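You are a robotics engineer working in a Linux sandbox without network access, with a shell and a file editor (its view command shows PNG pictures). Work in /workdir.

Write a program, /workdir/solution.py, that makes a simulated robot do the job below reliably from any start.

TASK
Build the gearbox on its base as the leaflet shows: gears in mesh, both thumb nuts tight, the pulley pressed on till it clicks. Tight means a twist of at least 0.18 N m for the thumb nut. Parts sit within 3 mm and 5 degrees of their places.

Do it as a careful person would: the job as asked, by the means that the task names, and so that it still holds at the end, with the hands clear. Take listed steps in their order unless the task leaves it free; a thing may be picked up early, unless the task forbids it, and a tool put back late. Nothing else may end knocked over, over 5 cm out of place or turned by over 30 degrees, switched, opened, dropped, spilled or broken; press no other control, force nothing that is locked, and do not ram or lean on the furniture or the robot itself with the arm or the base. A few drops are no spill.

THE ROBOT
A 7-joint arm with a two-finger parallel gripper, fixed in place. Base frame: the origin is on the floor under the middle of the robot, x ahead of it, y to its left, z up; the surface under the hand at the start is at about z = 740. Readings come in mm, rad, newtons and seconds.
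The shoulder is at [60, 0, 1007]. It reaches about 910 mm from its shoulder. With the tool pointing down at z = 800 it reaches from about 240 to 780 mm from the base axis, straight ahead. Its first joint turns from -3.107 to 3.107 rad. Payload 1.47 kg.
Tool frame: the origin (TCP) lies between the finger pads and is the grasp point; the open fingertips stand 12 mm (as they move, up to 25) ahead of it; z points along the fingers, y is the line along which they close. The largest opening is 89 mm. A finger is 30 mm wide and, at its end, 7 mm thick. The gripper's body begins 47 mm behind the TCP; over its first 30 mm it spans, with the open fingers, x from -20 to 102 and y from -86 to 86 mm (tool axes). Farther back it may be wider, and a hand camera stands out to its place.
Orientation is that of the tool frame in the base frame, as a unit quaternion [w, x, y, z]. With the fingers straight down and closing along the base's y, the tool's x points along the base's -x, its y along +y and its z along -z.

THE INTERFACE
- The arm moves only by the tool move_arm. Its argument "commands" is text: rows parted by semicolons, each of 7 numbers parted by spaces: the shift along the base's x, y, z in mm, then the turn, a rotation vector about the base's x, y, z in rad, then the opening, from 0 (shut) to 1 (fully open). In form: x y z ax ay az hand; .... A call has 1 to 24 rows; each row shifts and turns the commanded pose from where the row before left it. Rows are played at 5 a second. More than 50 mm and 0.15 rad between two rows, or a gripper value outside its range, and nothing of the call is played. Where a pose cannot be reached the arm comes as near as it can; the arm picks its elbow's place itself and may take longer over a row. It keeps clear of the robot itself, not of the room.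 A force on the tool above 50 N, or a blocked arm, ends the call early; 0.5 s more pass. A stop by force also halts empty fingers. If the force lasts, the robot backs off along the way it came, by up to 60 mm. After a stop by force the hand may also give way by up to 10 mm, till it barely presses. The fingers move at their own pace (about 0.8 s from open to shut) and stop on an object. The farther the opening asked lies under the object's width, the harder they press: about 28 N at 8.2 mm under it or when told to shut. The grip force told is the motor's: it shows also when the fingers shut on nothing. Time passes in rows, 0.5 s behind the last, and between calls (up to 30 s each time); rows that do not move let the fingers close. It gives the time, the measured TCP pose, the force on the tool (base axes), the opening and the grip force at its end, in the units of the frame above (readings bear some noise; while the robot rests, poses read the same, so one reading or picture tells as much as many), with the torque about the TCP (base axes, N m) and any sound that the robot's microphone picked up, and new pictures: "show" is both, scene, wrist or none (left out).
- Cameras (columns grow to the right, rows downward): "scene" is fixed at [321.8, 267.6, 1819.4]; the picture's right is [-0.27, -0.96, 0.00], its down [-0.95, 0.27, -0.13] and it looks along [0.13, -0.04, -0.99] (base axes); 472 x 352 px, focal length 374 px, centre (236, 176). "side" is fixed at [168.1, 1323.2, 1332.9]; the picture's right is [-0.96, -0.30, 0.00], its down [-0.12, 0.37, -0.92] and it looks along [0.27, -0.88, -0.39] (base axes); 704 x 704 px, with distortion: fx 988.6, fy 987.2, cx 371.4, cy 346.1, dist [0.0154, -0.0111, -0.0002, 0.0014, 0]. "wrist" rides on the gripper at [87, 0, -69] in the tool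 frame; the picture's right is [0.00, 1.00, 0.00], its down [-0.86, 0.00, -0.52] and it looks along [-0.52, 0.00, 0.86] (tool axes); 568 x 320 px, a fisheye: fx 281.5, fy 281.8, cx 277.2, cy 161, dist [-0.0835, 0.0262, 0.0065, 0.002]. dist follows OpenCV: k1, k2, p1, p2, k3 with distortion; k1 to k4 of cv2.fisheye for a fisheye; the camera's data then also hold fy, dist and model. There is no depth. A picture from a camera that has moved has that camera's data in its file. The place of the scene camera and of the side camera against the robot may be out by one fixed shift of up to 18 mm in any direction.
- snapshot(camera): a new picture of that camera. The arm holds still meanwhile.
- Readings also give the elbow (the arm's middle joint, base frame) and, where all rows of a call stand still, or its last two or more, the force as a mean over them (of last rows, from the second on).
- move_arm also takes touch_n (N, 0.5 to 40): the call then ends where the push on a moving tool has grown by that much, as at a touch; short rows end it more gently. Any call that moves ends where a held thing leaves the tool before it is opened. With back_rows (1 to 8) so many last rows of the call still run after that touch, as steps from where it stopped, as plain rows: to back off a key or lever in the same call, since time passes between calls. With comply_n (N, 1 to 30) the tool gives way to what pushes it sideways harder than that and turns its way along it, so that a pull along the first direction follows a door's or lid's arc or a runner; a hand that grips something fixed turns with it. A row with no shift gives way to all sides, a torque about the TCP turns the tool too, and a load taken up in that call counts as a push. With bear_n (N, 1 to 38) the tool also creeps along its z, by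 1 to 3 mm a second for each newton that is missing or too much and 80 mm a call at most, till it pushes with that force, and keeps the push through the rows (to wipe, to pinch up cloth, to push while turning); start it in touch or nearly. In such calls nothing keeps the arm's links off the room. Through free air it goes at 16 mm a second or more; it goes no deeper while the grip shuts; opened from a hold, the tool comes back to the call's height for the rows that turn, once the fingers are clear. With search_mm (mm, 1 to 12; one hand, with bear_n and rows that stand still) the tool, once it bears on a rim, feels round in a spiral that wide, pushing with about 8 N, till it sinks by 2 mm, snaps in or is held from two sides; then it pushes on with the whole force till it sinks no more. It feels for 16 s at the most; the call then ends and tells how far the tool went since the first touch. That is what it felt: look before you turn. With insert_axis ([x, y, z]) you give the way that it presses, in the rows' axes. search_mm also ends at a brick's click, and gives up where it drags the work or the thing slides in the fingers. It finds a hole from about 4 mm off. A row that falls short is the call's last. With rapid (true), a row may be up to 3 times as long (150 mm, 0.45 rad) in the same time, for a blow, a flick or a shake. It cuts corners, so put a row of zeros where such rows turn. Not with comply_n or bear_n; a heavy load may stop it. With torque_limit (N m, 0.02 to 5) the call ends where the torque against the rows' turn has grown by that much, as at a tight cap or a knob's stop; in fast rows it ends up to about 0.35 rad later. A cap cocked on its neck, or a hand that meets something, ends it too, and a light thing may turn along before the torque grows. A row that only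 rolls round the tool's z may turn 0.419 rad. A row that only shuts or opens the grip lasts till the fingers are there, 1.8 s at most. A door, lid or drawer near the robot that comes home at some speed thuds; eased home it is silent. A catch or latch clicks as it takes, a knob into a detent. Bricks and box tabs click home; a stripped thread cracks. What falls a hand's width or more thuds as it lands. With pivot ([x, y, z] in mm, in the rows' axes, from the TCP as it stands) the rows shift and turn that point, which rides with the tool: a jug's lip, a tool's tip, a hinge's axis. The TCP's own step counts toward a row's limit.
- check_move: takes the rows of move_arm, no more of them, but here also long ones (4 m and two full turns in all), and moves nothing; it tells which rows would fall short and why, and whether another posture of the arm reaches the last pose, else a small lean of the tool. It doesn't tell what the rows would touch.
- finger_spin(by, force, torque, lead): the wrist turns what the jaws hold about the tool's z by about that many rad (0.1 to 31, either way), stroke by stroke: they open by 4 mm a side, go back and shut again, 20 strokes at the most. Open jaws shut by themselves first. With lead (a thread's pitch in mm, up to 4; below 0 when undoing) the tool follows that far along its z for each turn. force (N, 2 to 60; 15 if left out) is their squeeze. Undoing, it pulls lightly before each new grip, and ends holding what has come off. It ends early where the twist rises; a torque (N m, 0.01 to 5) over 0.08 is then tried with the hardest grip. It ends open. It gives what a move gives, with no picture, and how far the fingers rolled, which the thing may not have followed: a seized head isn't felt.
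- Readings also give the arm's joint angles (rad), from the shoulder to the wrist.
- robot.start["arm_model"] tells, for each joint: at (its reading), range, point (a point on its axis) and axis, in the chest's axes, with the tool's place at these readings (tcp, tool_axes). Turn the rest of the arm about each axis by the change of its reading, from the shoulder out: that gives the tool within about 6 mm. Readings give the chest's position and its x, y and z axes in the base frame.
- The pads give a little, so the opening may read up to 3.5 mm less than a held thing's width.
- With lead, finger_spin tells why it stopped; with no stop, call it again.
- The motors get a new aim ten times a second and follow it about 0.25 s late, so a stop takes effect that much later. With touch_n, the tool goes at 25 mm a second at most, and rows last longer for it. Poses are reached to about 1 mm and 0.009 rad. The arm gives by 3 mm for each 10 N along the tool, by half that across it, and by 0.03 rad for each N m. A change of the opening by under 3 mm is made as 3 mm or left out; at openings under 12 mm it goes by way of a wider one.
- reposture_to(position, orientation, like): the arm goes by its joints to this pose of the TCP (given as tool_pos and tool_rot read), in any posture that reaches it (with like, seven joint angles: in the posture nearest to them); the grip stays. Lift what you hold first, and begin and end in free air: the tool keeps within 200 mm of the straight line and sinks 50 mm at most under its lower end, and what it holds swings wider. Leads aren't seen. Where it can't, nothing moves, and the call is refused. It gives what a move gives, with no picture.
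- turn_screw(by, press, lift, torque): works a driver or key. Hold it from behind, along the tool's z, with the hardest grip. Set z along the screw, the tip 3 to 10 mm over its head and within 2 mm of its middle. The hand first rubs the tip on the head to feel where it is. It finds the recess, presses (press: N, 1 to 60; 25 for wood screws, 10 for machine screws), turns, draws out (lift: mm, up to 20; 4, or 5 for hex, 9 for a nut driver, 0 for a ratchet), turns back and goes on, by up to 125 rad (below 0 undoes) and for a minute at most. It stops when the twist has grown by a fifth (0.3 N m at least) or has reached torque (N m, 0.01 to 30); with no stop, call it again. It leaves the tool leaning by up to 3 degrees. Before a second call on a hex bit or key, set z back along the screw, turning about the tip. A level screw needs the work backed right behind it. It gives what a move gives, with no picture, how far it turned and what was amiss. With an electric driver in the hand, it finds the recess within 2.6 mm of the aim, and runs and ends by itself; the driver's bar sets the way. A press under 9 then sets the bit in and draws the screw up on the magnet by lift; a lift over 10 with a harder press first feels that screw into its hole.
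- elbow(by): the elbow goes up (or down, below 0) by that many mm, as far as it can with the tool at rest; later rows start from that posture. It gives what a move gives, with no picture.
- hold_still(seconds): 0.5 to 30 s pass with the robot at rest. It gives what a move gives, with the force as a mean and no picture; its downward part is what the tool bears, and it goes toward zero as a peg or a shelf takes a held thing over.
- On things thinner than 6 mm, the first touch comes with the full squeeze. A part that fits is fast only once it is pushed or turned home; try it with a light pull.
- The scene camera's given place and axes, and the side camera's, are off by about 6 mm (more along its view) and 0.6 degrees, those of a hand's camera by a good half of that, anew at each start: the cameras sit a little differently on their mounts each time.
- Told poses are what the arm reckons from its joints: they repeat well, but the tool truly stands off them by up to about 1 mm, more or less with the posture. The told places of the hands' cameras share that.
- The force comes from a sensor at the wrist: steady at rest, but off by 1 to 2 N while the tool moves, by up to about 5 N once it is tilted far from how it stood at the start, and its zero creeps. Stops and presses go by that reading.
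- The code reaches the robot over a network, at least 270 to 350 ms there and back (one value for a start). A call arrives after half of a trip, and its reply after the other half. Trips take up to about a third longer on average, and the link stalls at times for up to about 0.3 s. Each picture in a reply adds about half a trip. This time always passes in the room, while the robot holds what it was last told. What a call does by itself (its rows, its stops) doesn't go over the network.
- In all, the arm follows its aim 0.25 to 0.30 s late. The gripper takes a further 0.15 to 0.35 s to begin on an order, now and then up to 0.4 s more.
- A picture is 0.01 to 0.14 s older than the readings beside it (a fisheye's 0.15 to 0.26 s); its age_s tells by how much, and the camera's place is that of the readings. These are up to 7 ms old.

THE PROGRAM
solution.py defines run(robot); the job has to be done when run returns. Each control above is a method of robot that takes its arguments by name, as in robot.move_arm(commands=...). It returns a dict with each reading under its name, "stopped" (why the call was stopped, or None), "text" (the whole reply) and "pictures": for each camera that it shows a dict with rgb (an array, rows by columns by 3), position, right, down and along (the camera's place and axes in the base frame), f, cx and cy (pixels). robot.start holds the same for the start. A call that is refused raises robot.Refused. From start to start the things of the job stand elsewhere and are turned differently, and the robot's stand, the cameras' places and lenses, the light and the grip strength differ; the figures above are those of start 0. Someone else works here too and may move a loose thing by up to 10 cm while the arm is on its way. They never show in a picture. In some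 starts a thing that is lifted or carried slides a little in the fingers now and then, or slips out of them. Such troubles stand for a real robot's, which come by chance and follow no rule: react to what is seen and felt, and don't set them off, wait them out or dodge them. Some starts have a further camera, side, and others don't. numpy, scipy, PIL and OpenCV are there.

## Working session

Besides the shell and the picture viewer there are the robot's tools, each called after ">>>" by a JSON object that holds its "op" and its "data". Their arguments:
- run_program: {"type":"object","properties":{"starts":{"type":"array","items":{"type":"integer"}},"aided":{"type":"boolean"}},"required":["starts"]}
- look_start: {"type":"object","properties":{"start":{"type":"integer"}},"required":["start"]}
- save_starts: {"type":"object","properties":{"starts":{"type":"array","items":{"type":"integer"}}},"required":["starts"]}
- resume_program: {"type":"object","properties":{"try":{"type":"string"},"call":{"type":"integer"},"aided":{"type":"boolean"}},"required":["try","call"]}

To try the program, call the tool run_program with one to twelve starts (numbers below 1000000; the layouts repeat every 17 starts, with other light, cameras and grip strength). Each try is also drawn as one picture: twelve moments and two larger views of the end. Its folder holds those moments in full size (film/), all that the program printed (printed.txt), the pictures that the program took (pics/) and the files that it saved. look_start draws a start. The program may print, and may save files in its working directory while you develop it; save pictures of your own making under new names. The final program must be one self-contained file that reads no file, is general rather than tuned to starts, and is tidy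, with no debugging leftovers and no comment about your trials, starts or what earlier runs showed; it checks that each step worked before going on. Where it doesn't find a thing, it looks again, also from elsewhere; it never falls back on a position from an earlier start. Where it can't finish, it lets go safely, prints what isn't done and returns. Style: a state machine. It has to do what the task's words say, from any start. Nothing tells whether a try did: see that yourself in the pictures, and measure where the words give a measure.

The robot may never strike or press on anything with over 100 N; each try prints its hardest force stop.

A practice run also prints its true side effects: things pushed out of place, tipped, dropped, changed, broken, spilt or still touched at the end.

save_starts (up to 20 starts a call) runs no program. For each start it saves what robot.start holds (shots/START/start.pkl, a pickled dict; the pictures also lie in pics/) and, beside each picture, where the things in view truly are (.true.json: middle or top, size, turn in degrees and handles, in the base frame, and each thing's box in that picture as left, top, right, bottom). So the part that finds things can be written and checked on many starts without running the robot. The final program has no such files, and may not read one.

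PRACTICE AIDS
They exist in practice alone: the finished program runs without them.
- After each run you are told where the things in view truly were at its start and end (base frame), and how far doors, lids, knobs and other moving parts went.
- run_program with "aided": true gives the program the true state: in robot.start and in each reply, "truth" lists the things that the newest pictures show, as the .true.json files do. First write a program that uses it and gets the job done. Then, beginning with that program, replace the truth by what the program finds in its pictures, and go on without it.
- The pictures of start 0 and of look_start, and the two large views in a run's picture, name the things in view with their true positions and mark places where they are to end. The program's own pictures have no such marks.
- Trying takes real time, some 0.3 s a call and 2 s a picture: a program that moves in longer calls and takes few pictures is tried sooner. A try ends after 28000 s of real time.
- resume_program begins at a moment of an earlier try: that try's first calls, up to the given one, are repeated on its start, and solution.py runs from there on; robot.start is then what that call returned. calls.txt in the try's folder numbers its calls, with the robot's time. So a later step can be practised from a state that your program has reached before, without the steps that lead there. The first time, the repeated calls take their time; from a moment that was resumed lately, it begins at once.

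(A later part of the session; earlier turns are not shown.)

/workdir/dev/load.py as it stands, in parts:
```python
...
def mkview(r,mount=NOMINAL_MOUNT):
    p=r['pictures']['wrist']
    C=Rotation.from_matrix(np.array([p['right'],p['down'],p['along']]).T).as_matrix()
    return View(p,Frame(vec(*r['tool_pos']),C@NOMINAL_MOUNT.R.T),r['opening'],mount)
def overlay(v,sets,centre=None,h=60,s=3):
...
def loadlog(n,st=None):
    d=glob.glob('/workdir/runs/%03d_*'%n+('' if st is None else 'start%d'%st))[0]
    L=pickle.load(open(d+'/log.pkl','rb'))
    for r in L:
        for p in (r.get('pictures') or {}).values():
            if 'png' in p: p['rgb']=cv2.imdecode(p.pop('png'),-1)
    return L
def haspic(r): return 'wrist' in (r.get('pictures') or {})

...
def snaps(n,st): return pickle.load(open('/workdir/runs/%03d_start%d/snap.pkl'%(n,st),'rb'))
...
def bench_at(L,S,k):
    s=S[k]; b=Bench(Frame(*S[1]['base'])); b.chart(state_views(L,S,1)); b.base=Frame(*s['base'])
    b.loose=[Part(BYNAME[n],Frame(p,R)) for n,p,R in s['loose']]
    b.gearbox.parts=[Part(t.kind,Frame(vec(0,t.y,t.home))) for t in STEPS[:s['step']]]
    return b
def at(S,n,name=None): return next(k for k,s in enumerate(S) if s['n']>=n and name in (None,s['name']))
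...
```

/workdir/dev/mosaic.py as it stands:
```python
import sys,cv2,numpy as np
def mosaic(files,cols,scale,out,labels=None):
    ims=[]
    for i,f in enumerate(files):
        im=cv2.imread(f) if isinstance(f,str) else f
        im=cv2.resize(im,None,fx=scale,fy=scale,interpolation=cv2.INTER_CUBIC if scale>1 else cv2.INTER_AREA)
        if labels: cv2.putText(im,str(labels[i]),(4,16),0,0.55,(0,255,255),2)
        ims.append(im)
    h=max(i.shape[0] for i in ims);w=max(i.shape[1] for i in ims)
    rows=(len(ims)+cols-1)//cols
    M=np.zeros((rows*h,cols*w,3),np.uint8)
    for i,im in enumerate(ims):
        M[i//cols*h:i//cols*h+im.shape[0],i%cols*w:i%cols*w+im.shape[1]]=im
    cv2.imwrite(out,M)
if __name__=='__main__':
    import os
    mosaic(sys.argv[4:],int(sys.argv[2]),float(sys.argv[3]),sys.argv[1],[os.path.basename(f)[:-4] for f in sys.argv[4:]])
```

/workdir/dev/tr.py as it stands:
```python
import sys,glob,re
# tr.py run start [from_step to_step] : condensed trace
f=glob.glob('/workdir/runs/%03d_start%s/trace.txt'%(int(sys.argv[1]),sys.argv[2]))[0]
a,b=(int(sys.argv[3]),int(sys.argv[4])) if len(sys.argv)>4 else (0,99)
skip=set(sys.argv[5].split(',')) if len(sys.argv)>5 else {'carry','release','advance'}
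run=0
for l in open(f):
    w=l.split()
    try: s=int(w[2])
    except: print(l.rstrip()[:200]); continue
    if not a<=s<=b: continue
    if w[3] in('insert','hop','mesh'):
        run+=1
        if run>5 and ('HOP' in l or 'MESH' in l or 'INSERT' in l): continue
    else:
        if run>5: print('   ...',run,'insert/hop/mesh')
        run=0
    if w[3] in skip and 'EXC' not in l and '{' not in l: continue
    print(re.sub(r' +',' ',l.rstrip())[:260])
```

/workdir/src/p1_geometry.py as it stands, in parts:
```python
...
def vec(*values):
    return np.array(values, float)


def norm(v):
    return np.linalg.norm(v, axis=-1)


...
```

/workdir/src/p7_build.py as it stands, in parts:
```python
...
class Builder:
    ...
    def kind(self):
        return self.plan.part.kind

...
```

```bash
cd /workdir && python3 dev/tr.py 32 221 11 11 choose | cut -c1-180 | head -12; cat > dev/t1.py <<'E'
from load import *
import sys
n,st,name=int(sys.argv[1]),int(sys.argv[2]),sys.argv[3]
L=pickle.load(open('/workdir/runs/%03d_start%d/log.pkl'%(n,st),'rb'));S=snaps(n,st);seen=[];b=S[1]['base'][0]
for i,r in enumerate(L):
    for t in r.get('truth') or []:
        if t['name'].startswith(name) and not any(norm(vec(*t['centre'])-s)<3 for s in seen):
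            seen.append(vec(*t['centre']))
            if i>35: print(i,t['name'],(t['centre']-b).round(),t['tilt'])
E
cp dev/t1.py dev/moved.py; cd dev; python3 moved.py 32 212 pinion;  python3 moved.py 32 212 flange
```

```text
 943 #302 11 measure ->APPROA long standoff [ -64.5 -123.5 -15.3] T90 s0.86 c10.8 w14 sl60 h90 t30 o24.0 True |true [-0.1 1.4 0. ] T90 cpu11
 958 #305 11 approach ->GRASP shift [ 0.2 -0.2 0. ] 0.80/T89/z747.4 0.78/T90/z747.0
 974 #306 11 grasp ->CARRY opening 13.7 F[ 1. -0.6 -0.8]
 981 #309 11 carry EXC Dropped() INJECTED: the held thing left the tool [-2.3 0.5 3.9] 0.0
 986 #311 11 recover ->INSPEC last [ 0.9 -80.2 109.4]
 992 #315 11 inspect ->SEARCH z 15.7 s0.28 views 3 cpu5
 1001 #318 11 search ->SURVEY missing ['long standoff'] flange be:0.58T54 cpu10
 1020 #323 11 survey ->CHOOSE missing [] flange be:0.58T54 long stan:0.42T29 cpu46
 1078 #340 11 survey ->CHOOSE missing [] flange be:0.58T54 long stan:0.42T29 cpu3
 1155 #357 11 survey ->CHOOSE missing [] flange be:0.58T54 long stan:0.42T29 cpu3
 1208 #374 11 survey ->FINISH missing [] flange be:0.58T54 long stan:0.42T29
 1208 #374 11 finish ->END
74 pinion shaft [ 58. 310.  45.] 0
75 pinion shaft [ 50. 119. -11.] 100
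76 pinion shaft [ 56. 122. -11.] 101
93 pinion shaft [ 57. 122.   5.] 100
94 pinion shaft [-119.   59.    0.] 100
95 pinion shaft [-119.   60.  -11.] 101
107 pinion shaft [-119.   60.    5.] 100
108 pinion shaft [ 1. 39. 58.] 1
109 pinion shaft [ 1. 38. 35.] 1
276 pinion shaft [ 2. 34. 36.] 7
295 pinion shaft [-0. 32. 37.] 11
435 pinion shaft [-34.  34.   7.] 114
38 flange bearing [-46. 237.  11.] 0
39 flange bearing [ 1. 39. 19.] 0
40 flange bearing [ 1. 39.  4.] 0
50 flange bearing [-116.  275.   12.] 0
51 flange bearing [ 2. -1. 18.] 0
52 flange bearing [1. 0. 5.] 0
53 flange bearing [1. 0. 2.] 0
62 flange bearing [-108.  226.   12.] 0
63 flange bearing [  1. -39.  19.] 0
64 flange bearing [  1. -38.   4.] 0
181 flange bearing [  1. -39.   1.] 0
298 flange bearing [ 1. 42.  5.] 19
435 flange bearing [-5. 42. 20.] 114
```

```bash
cd /workdir/dev; export OMP_NUM_THREADS=1; python3 moved.py 32 225 flange | head -24; cd ..; python3 dev/tr.py 32 225 3 3 choose,approach | cut -c1-180 | tail -16; python3 dev/tr.py 32 212 10 12 choose,approach | cut -c1-180 | head -60
```

```text
39 flange bearing [-67. 250.  12.] 0
40 flange bearing [-0. 39.  2.] 0
53 flange bearing [ -4. 184.  12.] 0
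54 flange bearing [-8. 64. 10.] 162
74 flange bearing [-1. 39. 17.] 0
74 flange bearing [-9. 64. 26.] 162
75 flange bearing [-106.   49.   26.] 73
75 flange bearing [-119.   60.    4.] 89
76 flange bearing [-106.   48.   14.] 73
76 flange bearing [-119.   59.   -8.] 89
77 flange bearing [-92.  30. -16.] 0
77 flange bearing [-134.   76.  -16.] 0
91 flange bearing [-130.  264.   11.] 0
92 flange bearing [-0.  1. 20.] 0
93 flange bearing [-0. -0.  2.] 0
102 flange bearing [-103.  380.   -0.] 0
103 flange bearing [-72.  71. -16.] 180
121 flange bearing [-93.  30.  -0.] 0
122 flange bearing [ -0. -37.  19.] 0
123 flange bearing [ -0. -38.   5.] 0
124 flange bearing [ -0. -38.   2.] 0
418 flange bearing [-134.   76.    1.] 0
419 flange bearing [ 1. 37. 69.] 21
436 flange bearing [ 1. 37. 85.] 21
 416 #131 3 grasp ->CARRY opening 8.0 F[-0.7 0.4 -0.7]
 422 #134 3 carry ->ALIGN
 426 #135 3 align ->INSERT dheld [0. 0. 0.] dbase [-0.7 -0.2 0. ]/0.81 turn 0.0 [ 0.3 -0.1 -0.9]-0/0.39 [ 0.1 -0.2 -0.4]-0/0.30 |true [-0.6 1. 1.2] T0
 426 #135 3 insert ->RELEAS h -4.3/-4.0 F[ 0. -0.2 0. ] off[0. 0. 0.] turn 0.0 stops 0
 432 #136 3 release ->VERIFY
 437 #139 3 verify ->INSPEC z -5.3 s0.42 views 0 |true [-0.7 1.1 -8.4] T0
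 437 #139 3 inspect ->CHOOSE z -7.6 s0.61 views 3 |true [-0.9 1. -8.4] T0 cpu6
 455 #144 3 measure ->APPROA pinion shaft [-0.2 38.9 27.6] T0 s0.60 c0.4 w8 sl0 h90 t0 o18.0 True |true [-0.9 0.8 -1. ] T0
 464 #147 3 grasp ->CARRY opening 8.0 F[ 0.2 0. -0.5]
 470 #150 3 carry ->ALIGN
 473 #151 3 align ->INSERT dheld [0. 0. 0.] dbase [0. 0.3 0. ]/0.76 turn 0.0 [-0.1 0.2 0.5]-0/0.39 [-0.1 -0. 0.9]-0/0.41 |true [-0.4 1. -0.8] T0
 473 #151 3 insert ->RELEAS h -4.3/-4.0 F[0.4 0.1 0.1] off[0. 0. 0.] turn 0.0 stops 0
 478 #152 3 release ->VERIFY
 483 #155 3 verify ->ADVANC z 0.3 s0.35 views 0 |true [-0.1 0.8 -8.4] T0
 483 #155 3 advance ->CHOOSE
END 569 calls [] 0 left
 818 #240 10 measure ->APPROA long standoff [-120.6 -254.4 13.3] T0 s0.63 c0.4 w14 sl0 h80 t0 o24.0 True |true [0.7 0. 0. ] T0
 831 #243 10 grasp ->CARRY opening 14.0 F[0. 0.5 0. ]
 838 #246 10 carry EXC Dropped() INJECTED: the held thing left the tool [ 0.4 0.3 -0.1] 0.0
 842 #248 10 recover ->SEARCH last [-55.1 -73.6 83.7]
 848 #252 10 search ->CHOOSE missing [] flange be:0.55T57 thumb nut:0.58T48 pulley:0.66T30 long stan:0.50 long stan:0.84T107 cpu8
 881 #259 10 measure ->APPROA long standoff [ 44.5 -210.2 13.3] T0 s0.69 c0.4 w14 sl0 h90 t0 o24.0 True |true [ 0.2 -0.4 0. ] T0
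 893 #262 10 grasp ->CARRY opening 14.0 F[ 0.5 0.2 -0.1]
 900 #265 10 carry ->ALIGN
 904 #266 10 align ->INSERT dheld [0. 0. 0.] dbase [0.9 0.5 0. ]/0.77 turn 0.0 [-0. 0.5 0.4]-0/0.19 [-0. -0. 2.8]-0/0.14 |true [ 0.9 -15.1 -24.9] T38
 904 #266 10 insert ->HOP h 58.6/0.0 F[ 0.3 -0.2 0.9] off[ 0.1 -0.3 0. ] turn 0.0 stops 3
 913 #269 10 hop ->INSERT h 58.6/0.0 F[ 0.3 -0.2 0.9] off[-0. -1.7 0. ] turn 0.0 stops 0
 913 #269 10 insert ->HOP h 56.9/0.0 F[ 0.5 -0.8 0.9] off[ 0. -1.8 0. ] turn 0.0 stops 3
 920 #272 10 hop ->INSERT h 56.9/0.0 F[ 0.5 -0.8 0.9] off[0. 1.7 0. ] turn 0.0 stops 0
 920 #272 10 insert ->HOP h 54.3/0.0 F[-0.1 -1.3 0.8] off[0.2 1. 0. ] turn 0.0 stops 5
 966 #294 10 insert ->RELEAS h 52.1/0.0 F[-0.4 -1.2 1.7] off[ 0.1 -2.9 0. ] turn 0.0 stops 5
   ... 15 insert/hop/mesh
 977 #299 10 release ->INSPEC
 982 #302 10 inspect ->SEARCH z 21.2 s0.29 views 3 |true [ 0.7 -21.9 27.3] T41 cpu5
 991 #305 10 search ->CHOOSE missing [] flange be:0.55T57 thumb nut:0.58T48 pulley:0.66T30 long stan:0.84T107 long stan:0.59T41 cpu40
 1045 #312 10 measure ->SEARCH long standoff [ 0.9 57.7 49. ] T41 s0.59 c1.7 w14 sl10 h93 t31 o24.0 True |true [-0.2 0.5 2.3] T41
 1053 #315 10 search ->CHOOSE missing [] flange be:0.55T57 thumb nut:0.58T48 pulley:0.66T30 long stan:0.84T107 long stan:0.55T41 cpu4
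 1077 #322 10 measure ->SEARCH long standoff [-0.2 57.5 50.5] T41 s0.55 c1.8 w14 sl10 h91 t31 o24.0 True |true [1. 0.9 0.7] T41
 1085 #325 10 search ->CHOOSE missing [] flange be:0.55T57 thumb nut:0.58T48 pulley:0.66T30 long stan:0.84T107 long stan:0.74T40 cpu8
 1114 #332 10 measure ->SEARCH long standoff [-0.5 55.6 49. ] T40 s0.74 c1.7 w14 sl10 h92 t30 o24.0 True |true [1.1 2.8 2.3] T41
 1122 #335 10 search ->CHOOSE missing [] flange be:0.55T57 thumb nut:0.58T48 pulley:0.66T30 long stan:0.84T107 long stan:0.68T42 cpu14
 1156 #342 10 measure ->SEARCH long standoff [-0.1 56.8 50.7] T42 s0.68 c1.8 w14 sl10 h92 t32 o24.0 True |true [0.7 1.5 0.5] T41
 1164 #345 10 search ->CHOOSE missing [] flange be:0.55T57 thumb nut:0.58T48 pulley:0.66T30 long stan:0.84T107 long stan:0.50T36 cpu21
 1206 #352 10 measure ->SEARCH long standoff [-2.1 57.1 45.8] T36 s0.50 c1.9 w14 sl0 h79 t36 o24.0 True |true [2.7 1.2 5.5] T41
 1214 #355 10 search ->CHOOSE missing [] flange be:0.55T57 thumb nut:0.58T48 pulley:0.66T30 long stan:0.84T107 long stan:0.45T41 cpu26
 1260 #362 10 measure ->APPROA long standoff [-0.1 57.1 50.8] T41 s0.39 c1.7 w14 sl10 h93 t31 o24.0 True |true [0.7 1.2 0.4] T41
 1275 #366 10 grasp ->CARRY opening 14.0 F[ 1.5 -2.6 0.6]
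 1282 #369 10 carry ->ALIGN
 1290 #371 10 align ->INSERT dheld [0. 0. 0.] dbase [0.2 0.6 0. ]/0.73 turn 0.0 [0. 0.4 0.1]0/0.39 [0.5 0.4 2.8]0/0.16 |true [ 0.1 -0.9 0.5] T0
 1290 #371 10 insert ->RELEAS h 0.1/0.0 F[0.5 0.3 0.8] off[0. 0. 0.] turn 0.0 stops 0
 1298 #372 10 release ->VERIFY
 1303 #375 10 verify ->ADVANC z -2.7 s0.44 views 0 |true [ 1. -0.3 0.3] T0
 1303 #375 10 advance ->CHOOSE
 1310 #377 11 measure ->SEARCH long standoff [ -60.1 -118. -7.2] T107 s0.84 c14.1 w14 sl60 h-96 t48 o20.0 True cpu4
 1327 #380 11 search ->CHOOSE missing [] flange be:0.55T57 thumb nut:0.58T48 pulley:0.66T30 long stan:0.46T48 cpu37
 1380 #387 11 measure ->CHOOSE long standoff [26.2 45.1 30.3] T48 s0.46 c3.8 w14 sl20 h121 t29 o20.0 True cpu13
 1395 #391 11 survey ->CHOOSE missing [] flange be:0.55T57 thumb nut:0.58T48 pulley:0.66T30 long stan:0.70T90 cpu15
 1500 #410 11 measure ->APPROA long standoff [-228.9 11.7 -14.7] T90 s0.70 c9.6 w14 sl60 h55 t30 o24.0 True |true [1.7 0.5 0. ] T90 cpu10
 1525 #414 11 grasp ->CARRY opening 13.6 F[ 1.5 -1.4 1.3]
 1532 #417 11 carry ->ALIGN
 1537 #418 11 align ->INSERT dheld [0. 0. 0.] dbase [ 1. -0.2 0. ]/0.76 turn 0.0 [ 0.1 0.2 -0.2]0/0.68 [ 0.1 0.2 -0.2]0/0.67 |true [ 0.1 -0.3 1.2] T179
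 1537 #418 11 insert ->RELEAS h -0.4/0.0 F[-0.2 0. -0.2] off[0. 0. 0.] turn 0.0 stops 0
 1545 #419 11 release ->VERIFY
 1550 #422 11 verify ->ADVANC z 1.8 s0.58 views 0 |true [0.3 0.3 0.3] T180
 1550 #422 11 advance ->CHOOSE
 1565 #426 12 measure ->APPROA bearing plate [ -39.8 -190.4 1.5] T1 s0.75 c3.3 w56 sl10 h89 t10 o66.0 True |true [0.6 0.7 0.8] T0
 1590 #432 12 grasp ->CARRY opening 56.0 F[ 1. 0.6 -1.6]
 1597 #435 12 carry EXC Dropped() INJECTED: the held thing left the tool [0.7 1. 0. ] 0.0
 1603 #437 12 recover ->INSPEC last [ 0.2 0.1 94.9]
 1610 #441 12 inspect ->SEARCH z -1.1 s0.14 views 3 cpu3
 1618 #444 12 search ->SURVEY missing ['bearing plate'] flange be:0.55T57 thumb nut:0.58T48 pulley:0.66T30 cpu6
 1635 #449 12 survey ->CHOOSE missing ['bearing plate'] flange be:0.55T57 thumb nut:0.58T48 pulley:0.66T30 cpu5
 1700 #468 12 survey ->CHOOSE missing ['bearing plate'] flange be:0.55T57 thumb nut:0.58T48 pulley:0.66T30 cpu5
 1778 #491 12 survey ->CHOOSE missing ['bearing plate'] flange be:0.55T57 thumb nut:0.58T48 pulley:0.66T30 cpu5
 1839 #510 12 survey ->FINISH missing ['bearing plate'] flange be:0.55T57 thumb nut:0.58T48 pulley:0.66T30
 1839 #510 12 finish ->END
```

```bash
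cd /workdir/dev; export OMP_NUM_THREADS=1; cat > t1.py <<'E'
from load import *
L=loadlog(32,212);S=snaps(32,212);b=S[1]['base'][0]
for i in range(260,270):
    r=L[i];print(i,(r['tool_pos']-b).round(1),r['opening'],r['contact_force'],r['stopped'] and r['stopped'][:40],[((t['centre']-b).round(),t['tilt']) for t in r.get('truth') or [] if 'standoff' in t['name']])
k=at(S,265,'carry');B=bench_at(L,S,k)
for s in B.boards: print((s.mean(0)-b).round(),(s[:,2].max()-b[2]).round())
print([(p.kind.name,(p.centre-b).round()) for p in B.loose])
ims=[overlay(mkview(L[i]),[],s=1.3) for i in range(259,268) if haspic(L[i])]
cv2.imwrite('/workdir/view/a.png',np.vstack([np.hstack(ims[:2]),np.hstack(ims[-2:])]))
E
python3 t1.py; grep -E "^ *26[3-7]\b" ../runs/032_start212/calls.txt | cut -c1-900
```

```text
260 [   0.5 -272.1  118.4] 88.8 [-0.1, 2.0, -0.4] None [(array([ -58., -118.,   -8.]), 72), (array([  45., -211.,   13.]), 0)]
261 [  45.1 -210.1   76.5] 24.0 [0.2, -0.1, 0.1] None [(array([ -58., -118.,   -8.]), 72), (array([  45., -211.,   13.]), 0)]
262 [  45.  -210.2   28.2] 24.0 [0.0, 0.3, 0.1] None [(array([ -58., -118.,   -8.]), 72), (array([  45., -211.,   13.]), 0)]
263 [  45.  -210.2   28.4] 14.0 [0.2, 0.4, 0.1] None [(array([ -58., -118.,   -8.]), 72), (array([  46., -211.,   13.]), 0)]
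264 [  45.2 -210.    44.4] 14.0 [0.5, 0.2, -0.1] None [(array([ -58., -118.,   -8.]), 72), (array([  46., -210.,   29.]), 0)]
265 [ -0.2  79.4 114.3] 14.0 [0.1, 0.1, 0.1] None [(array([-227.,   12.,  -15.]), 90), (array([ 1., 64., 74.]), 38)]
266 [ 0.8 79.1 97.3] 14.0 [0.6, -1.3, 0.4] stopped in row 15: the force on the tool [(array([-227.,   12.,  -15.]), 90), (array([ 3., 64., 57.]), 38)]
267 [-0.7 80.8 98.1] 14.0 [0.4, -0.7, 0.6] stopped in row 5: the force on the tool  [(array([-227.,   12.,  -15.]), 90), (array([-0., 64., 59.]), 40)]
268 [ 0.6 79.9 97.7] 14.0 [0.4, -0.1, 1.0] stopped in row 6: the force on the tool  [(array([-227.,   12.,  -15.]), 90), (array([ 1., 64., 58.]), 40)]
269 [-0.2 78.7 96.2] 14.0 [-0.2, -0.5, 0.2] stopped in row 9: the force on the tool  [(array([-227.,   12.,  -15.]), 90), (array([ 1., 63., 56.]), 40)]
[-34. 250. -16.] -11.0
[ 58. 251.  -4.] 2.0
[ -47. -235.  -16.] -11.0
[ -30. -294.   -6.] -1.0
[ -25. -178.   -6.] -1.0
[  38. -160.   -3.] 4.0
[  47. -211.   -3.] 4.0
[  43. -263.   -6.] -2.0
[  40. -311.   -6.] -2.0
[('bearing plate', array([ -28., -236.,    2.])), ('flange bearing', array([  3., 218.,  -4.])), ('flange bearing', array([  7., 309.,  -4.])), ('flange bearing', array([-59., 142., -10.])), ('thumb nut', array([-129.,  318.,   -3.])), ('thumb nut', array([-75., 359., -11.])), ('pulley', array([ 34., 359.,  -8.])), ('long standoff', array([ -60., -118.,   -7.]))]
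263 896.3 s move_arm
264 898.0 s move_arm
265 899.7 s move_arm
266 904.5 s move_arm
267 909.0 s move_arm
```

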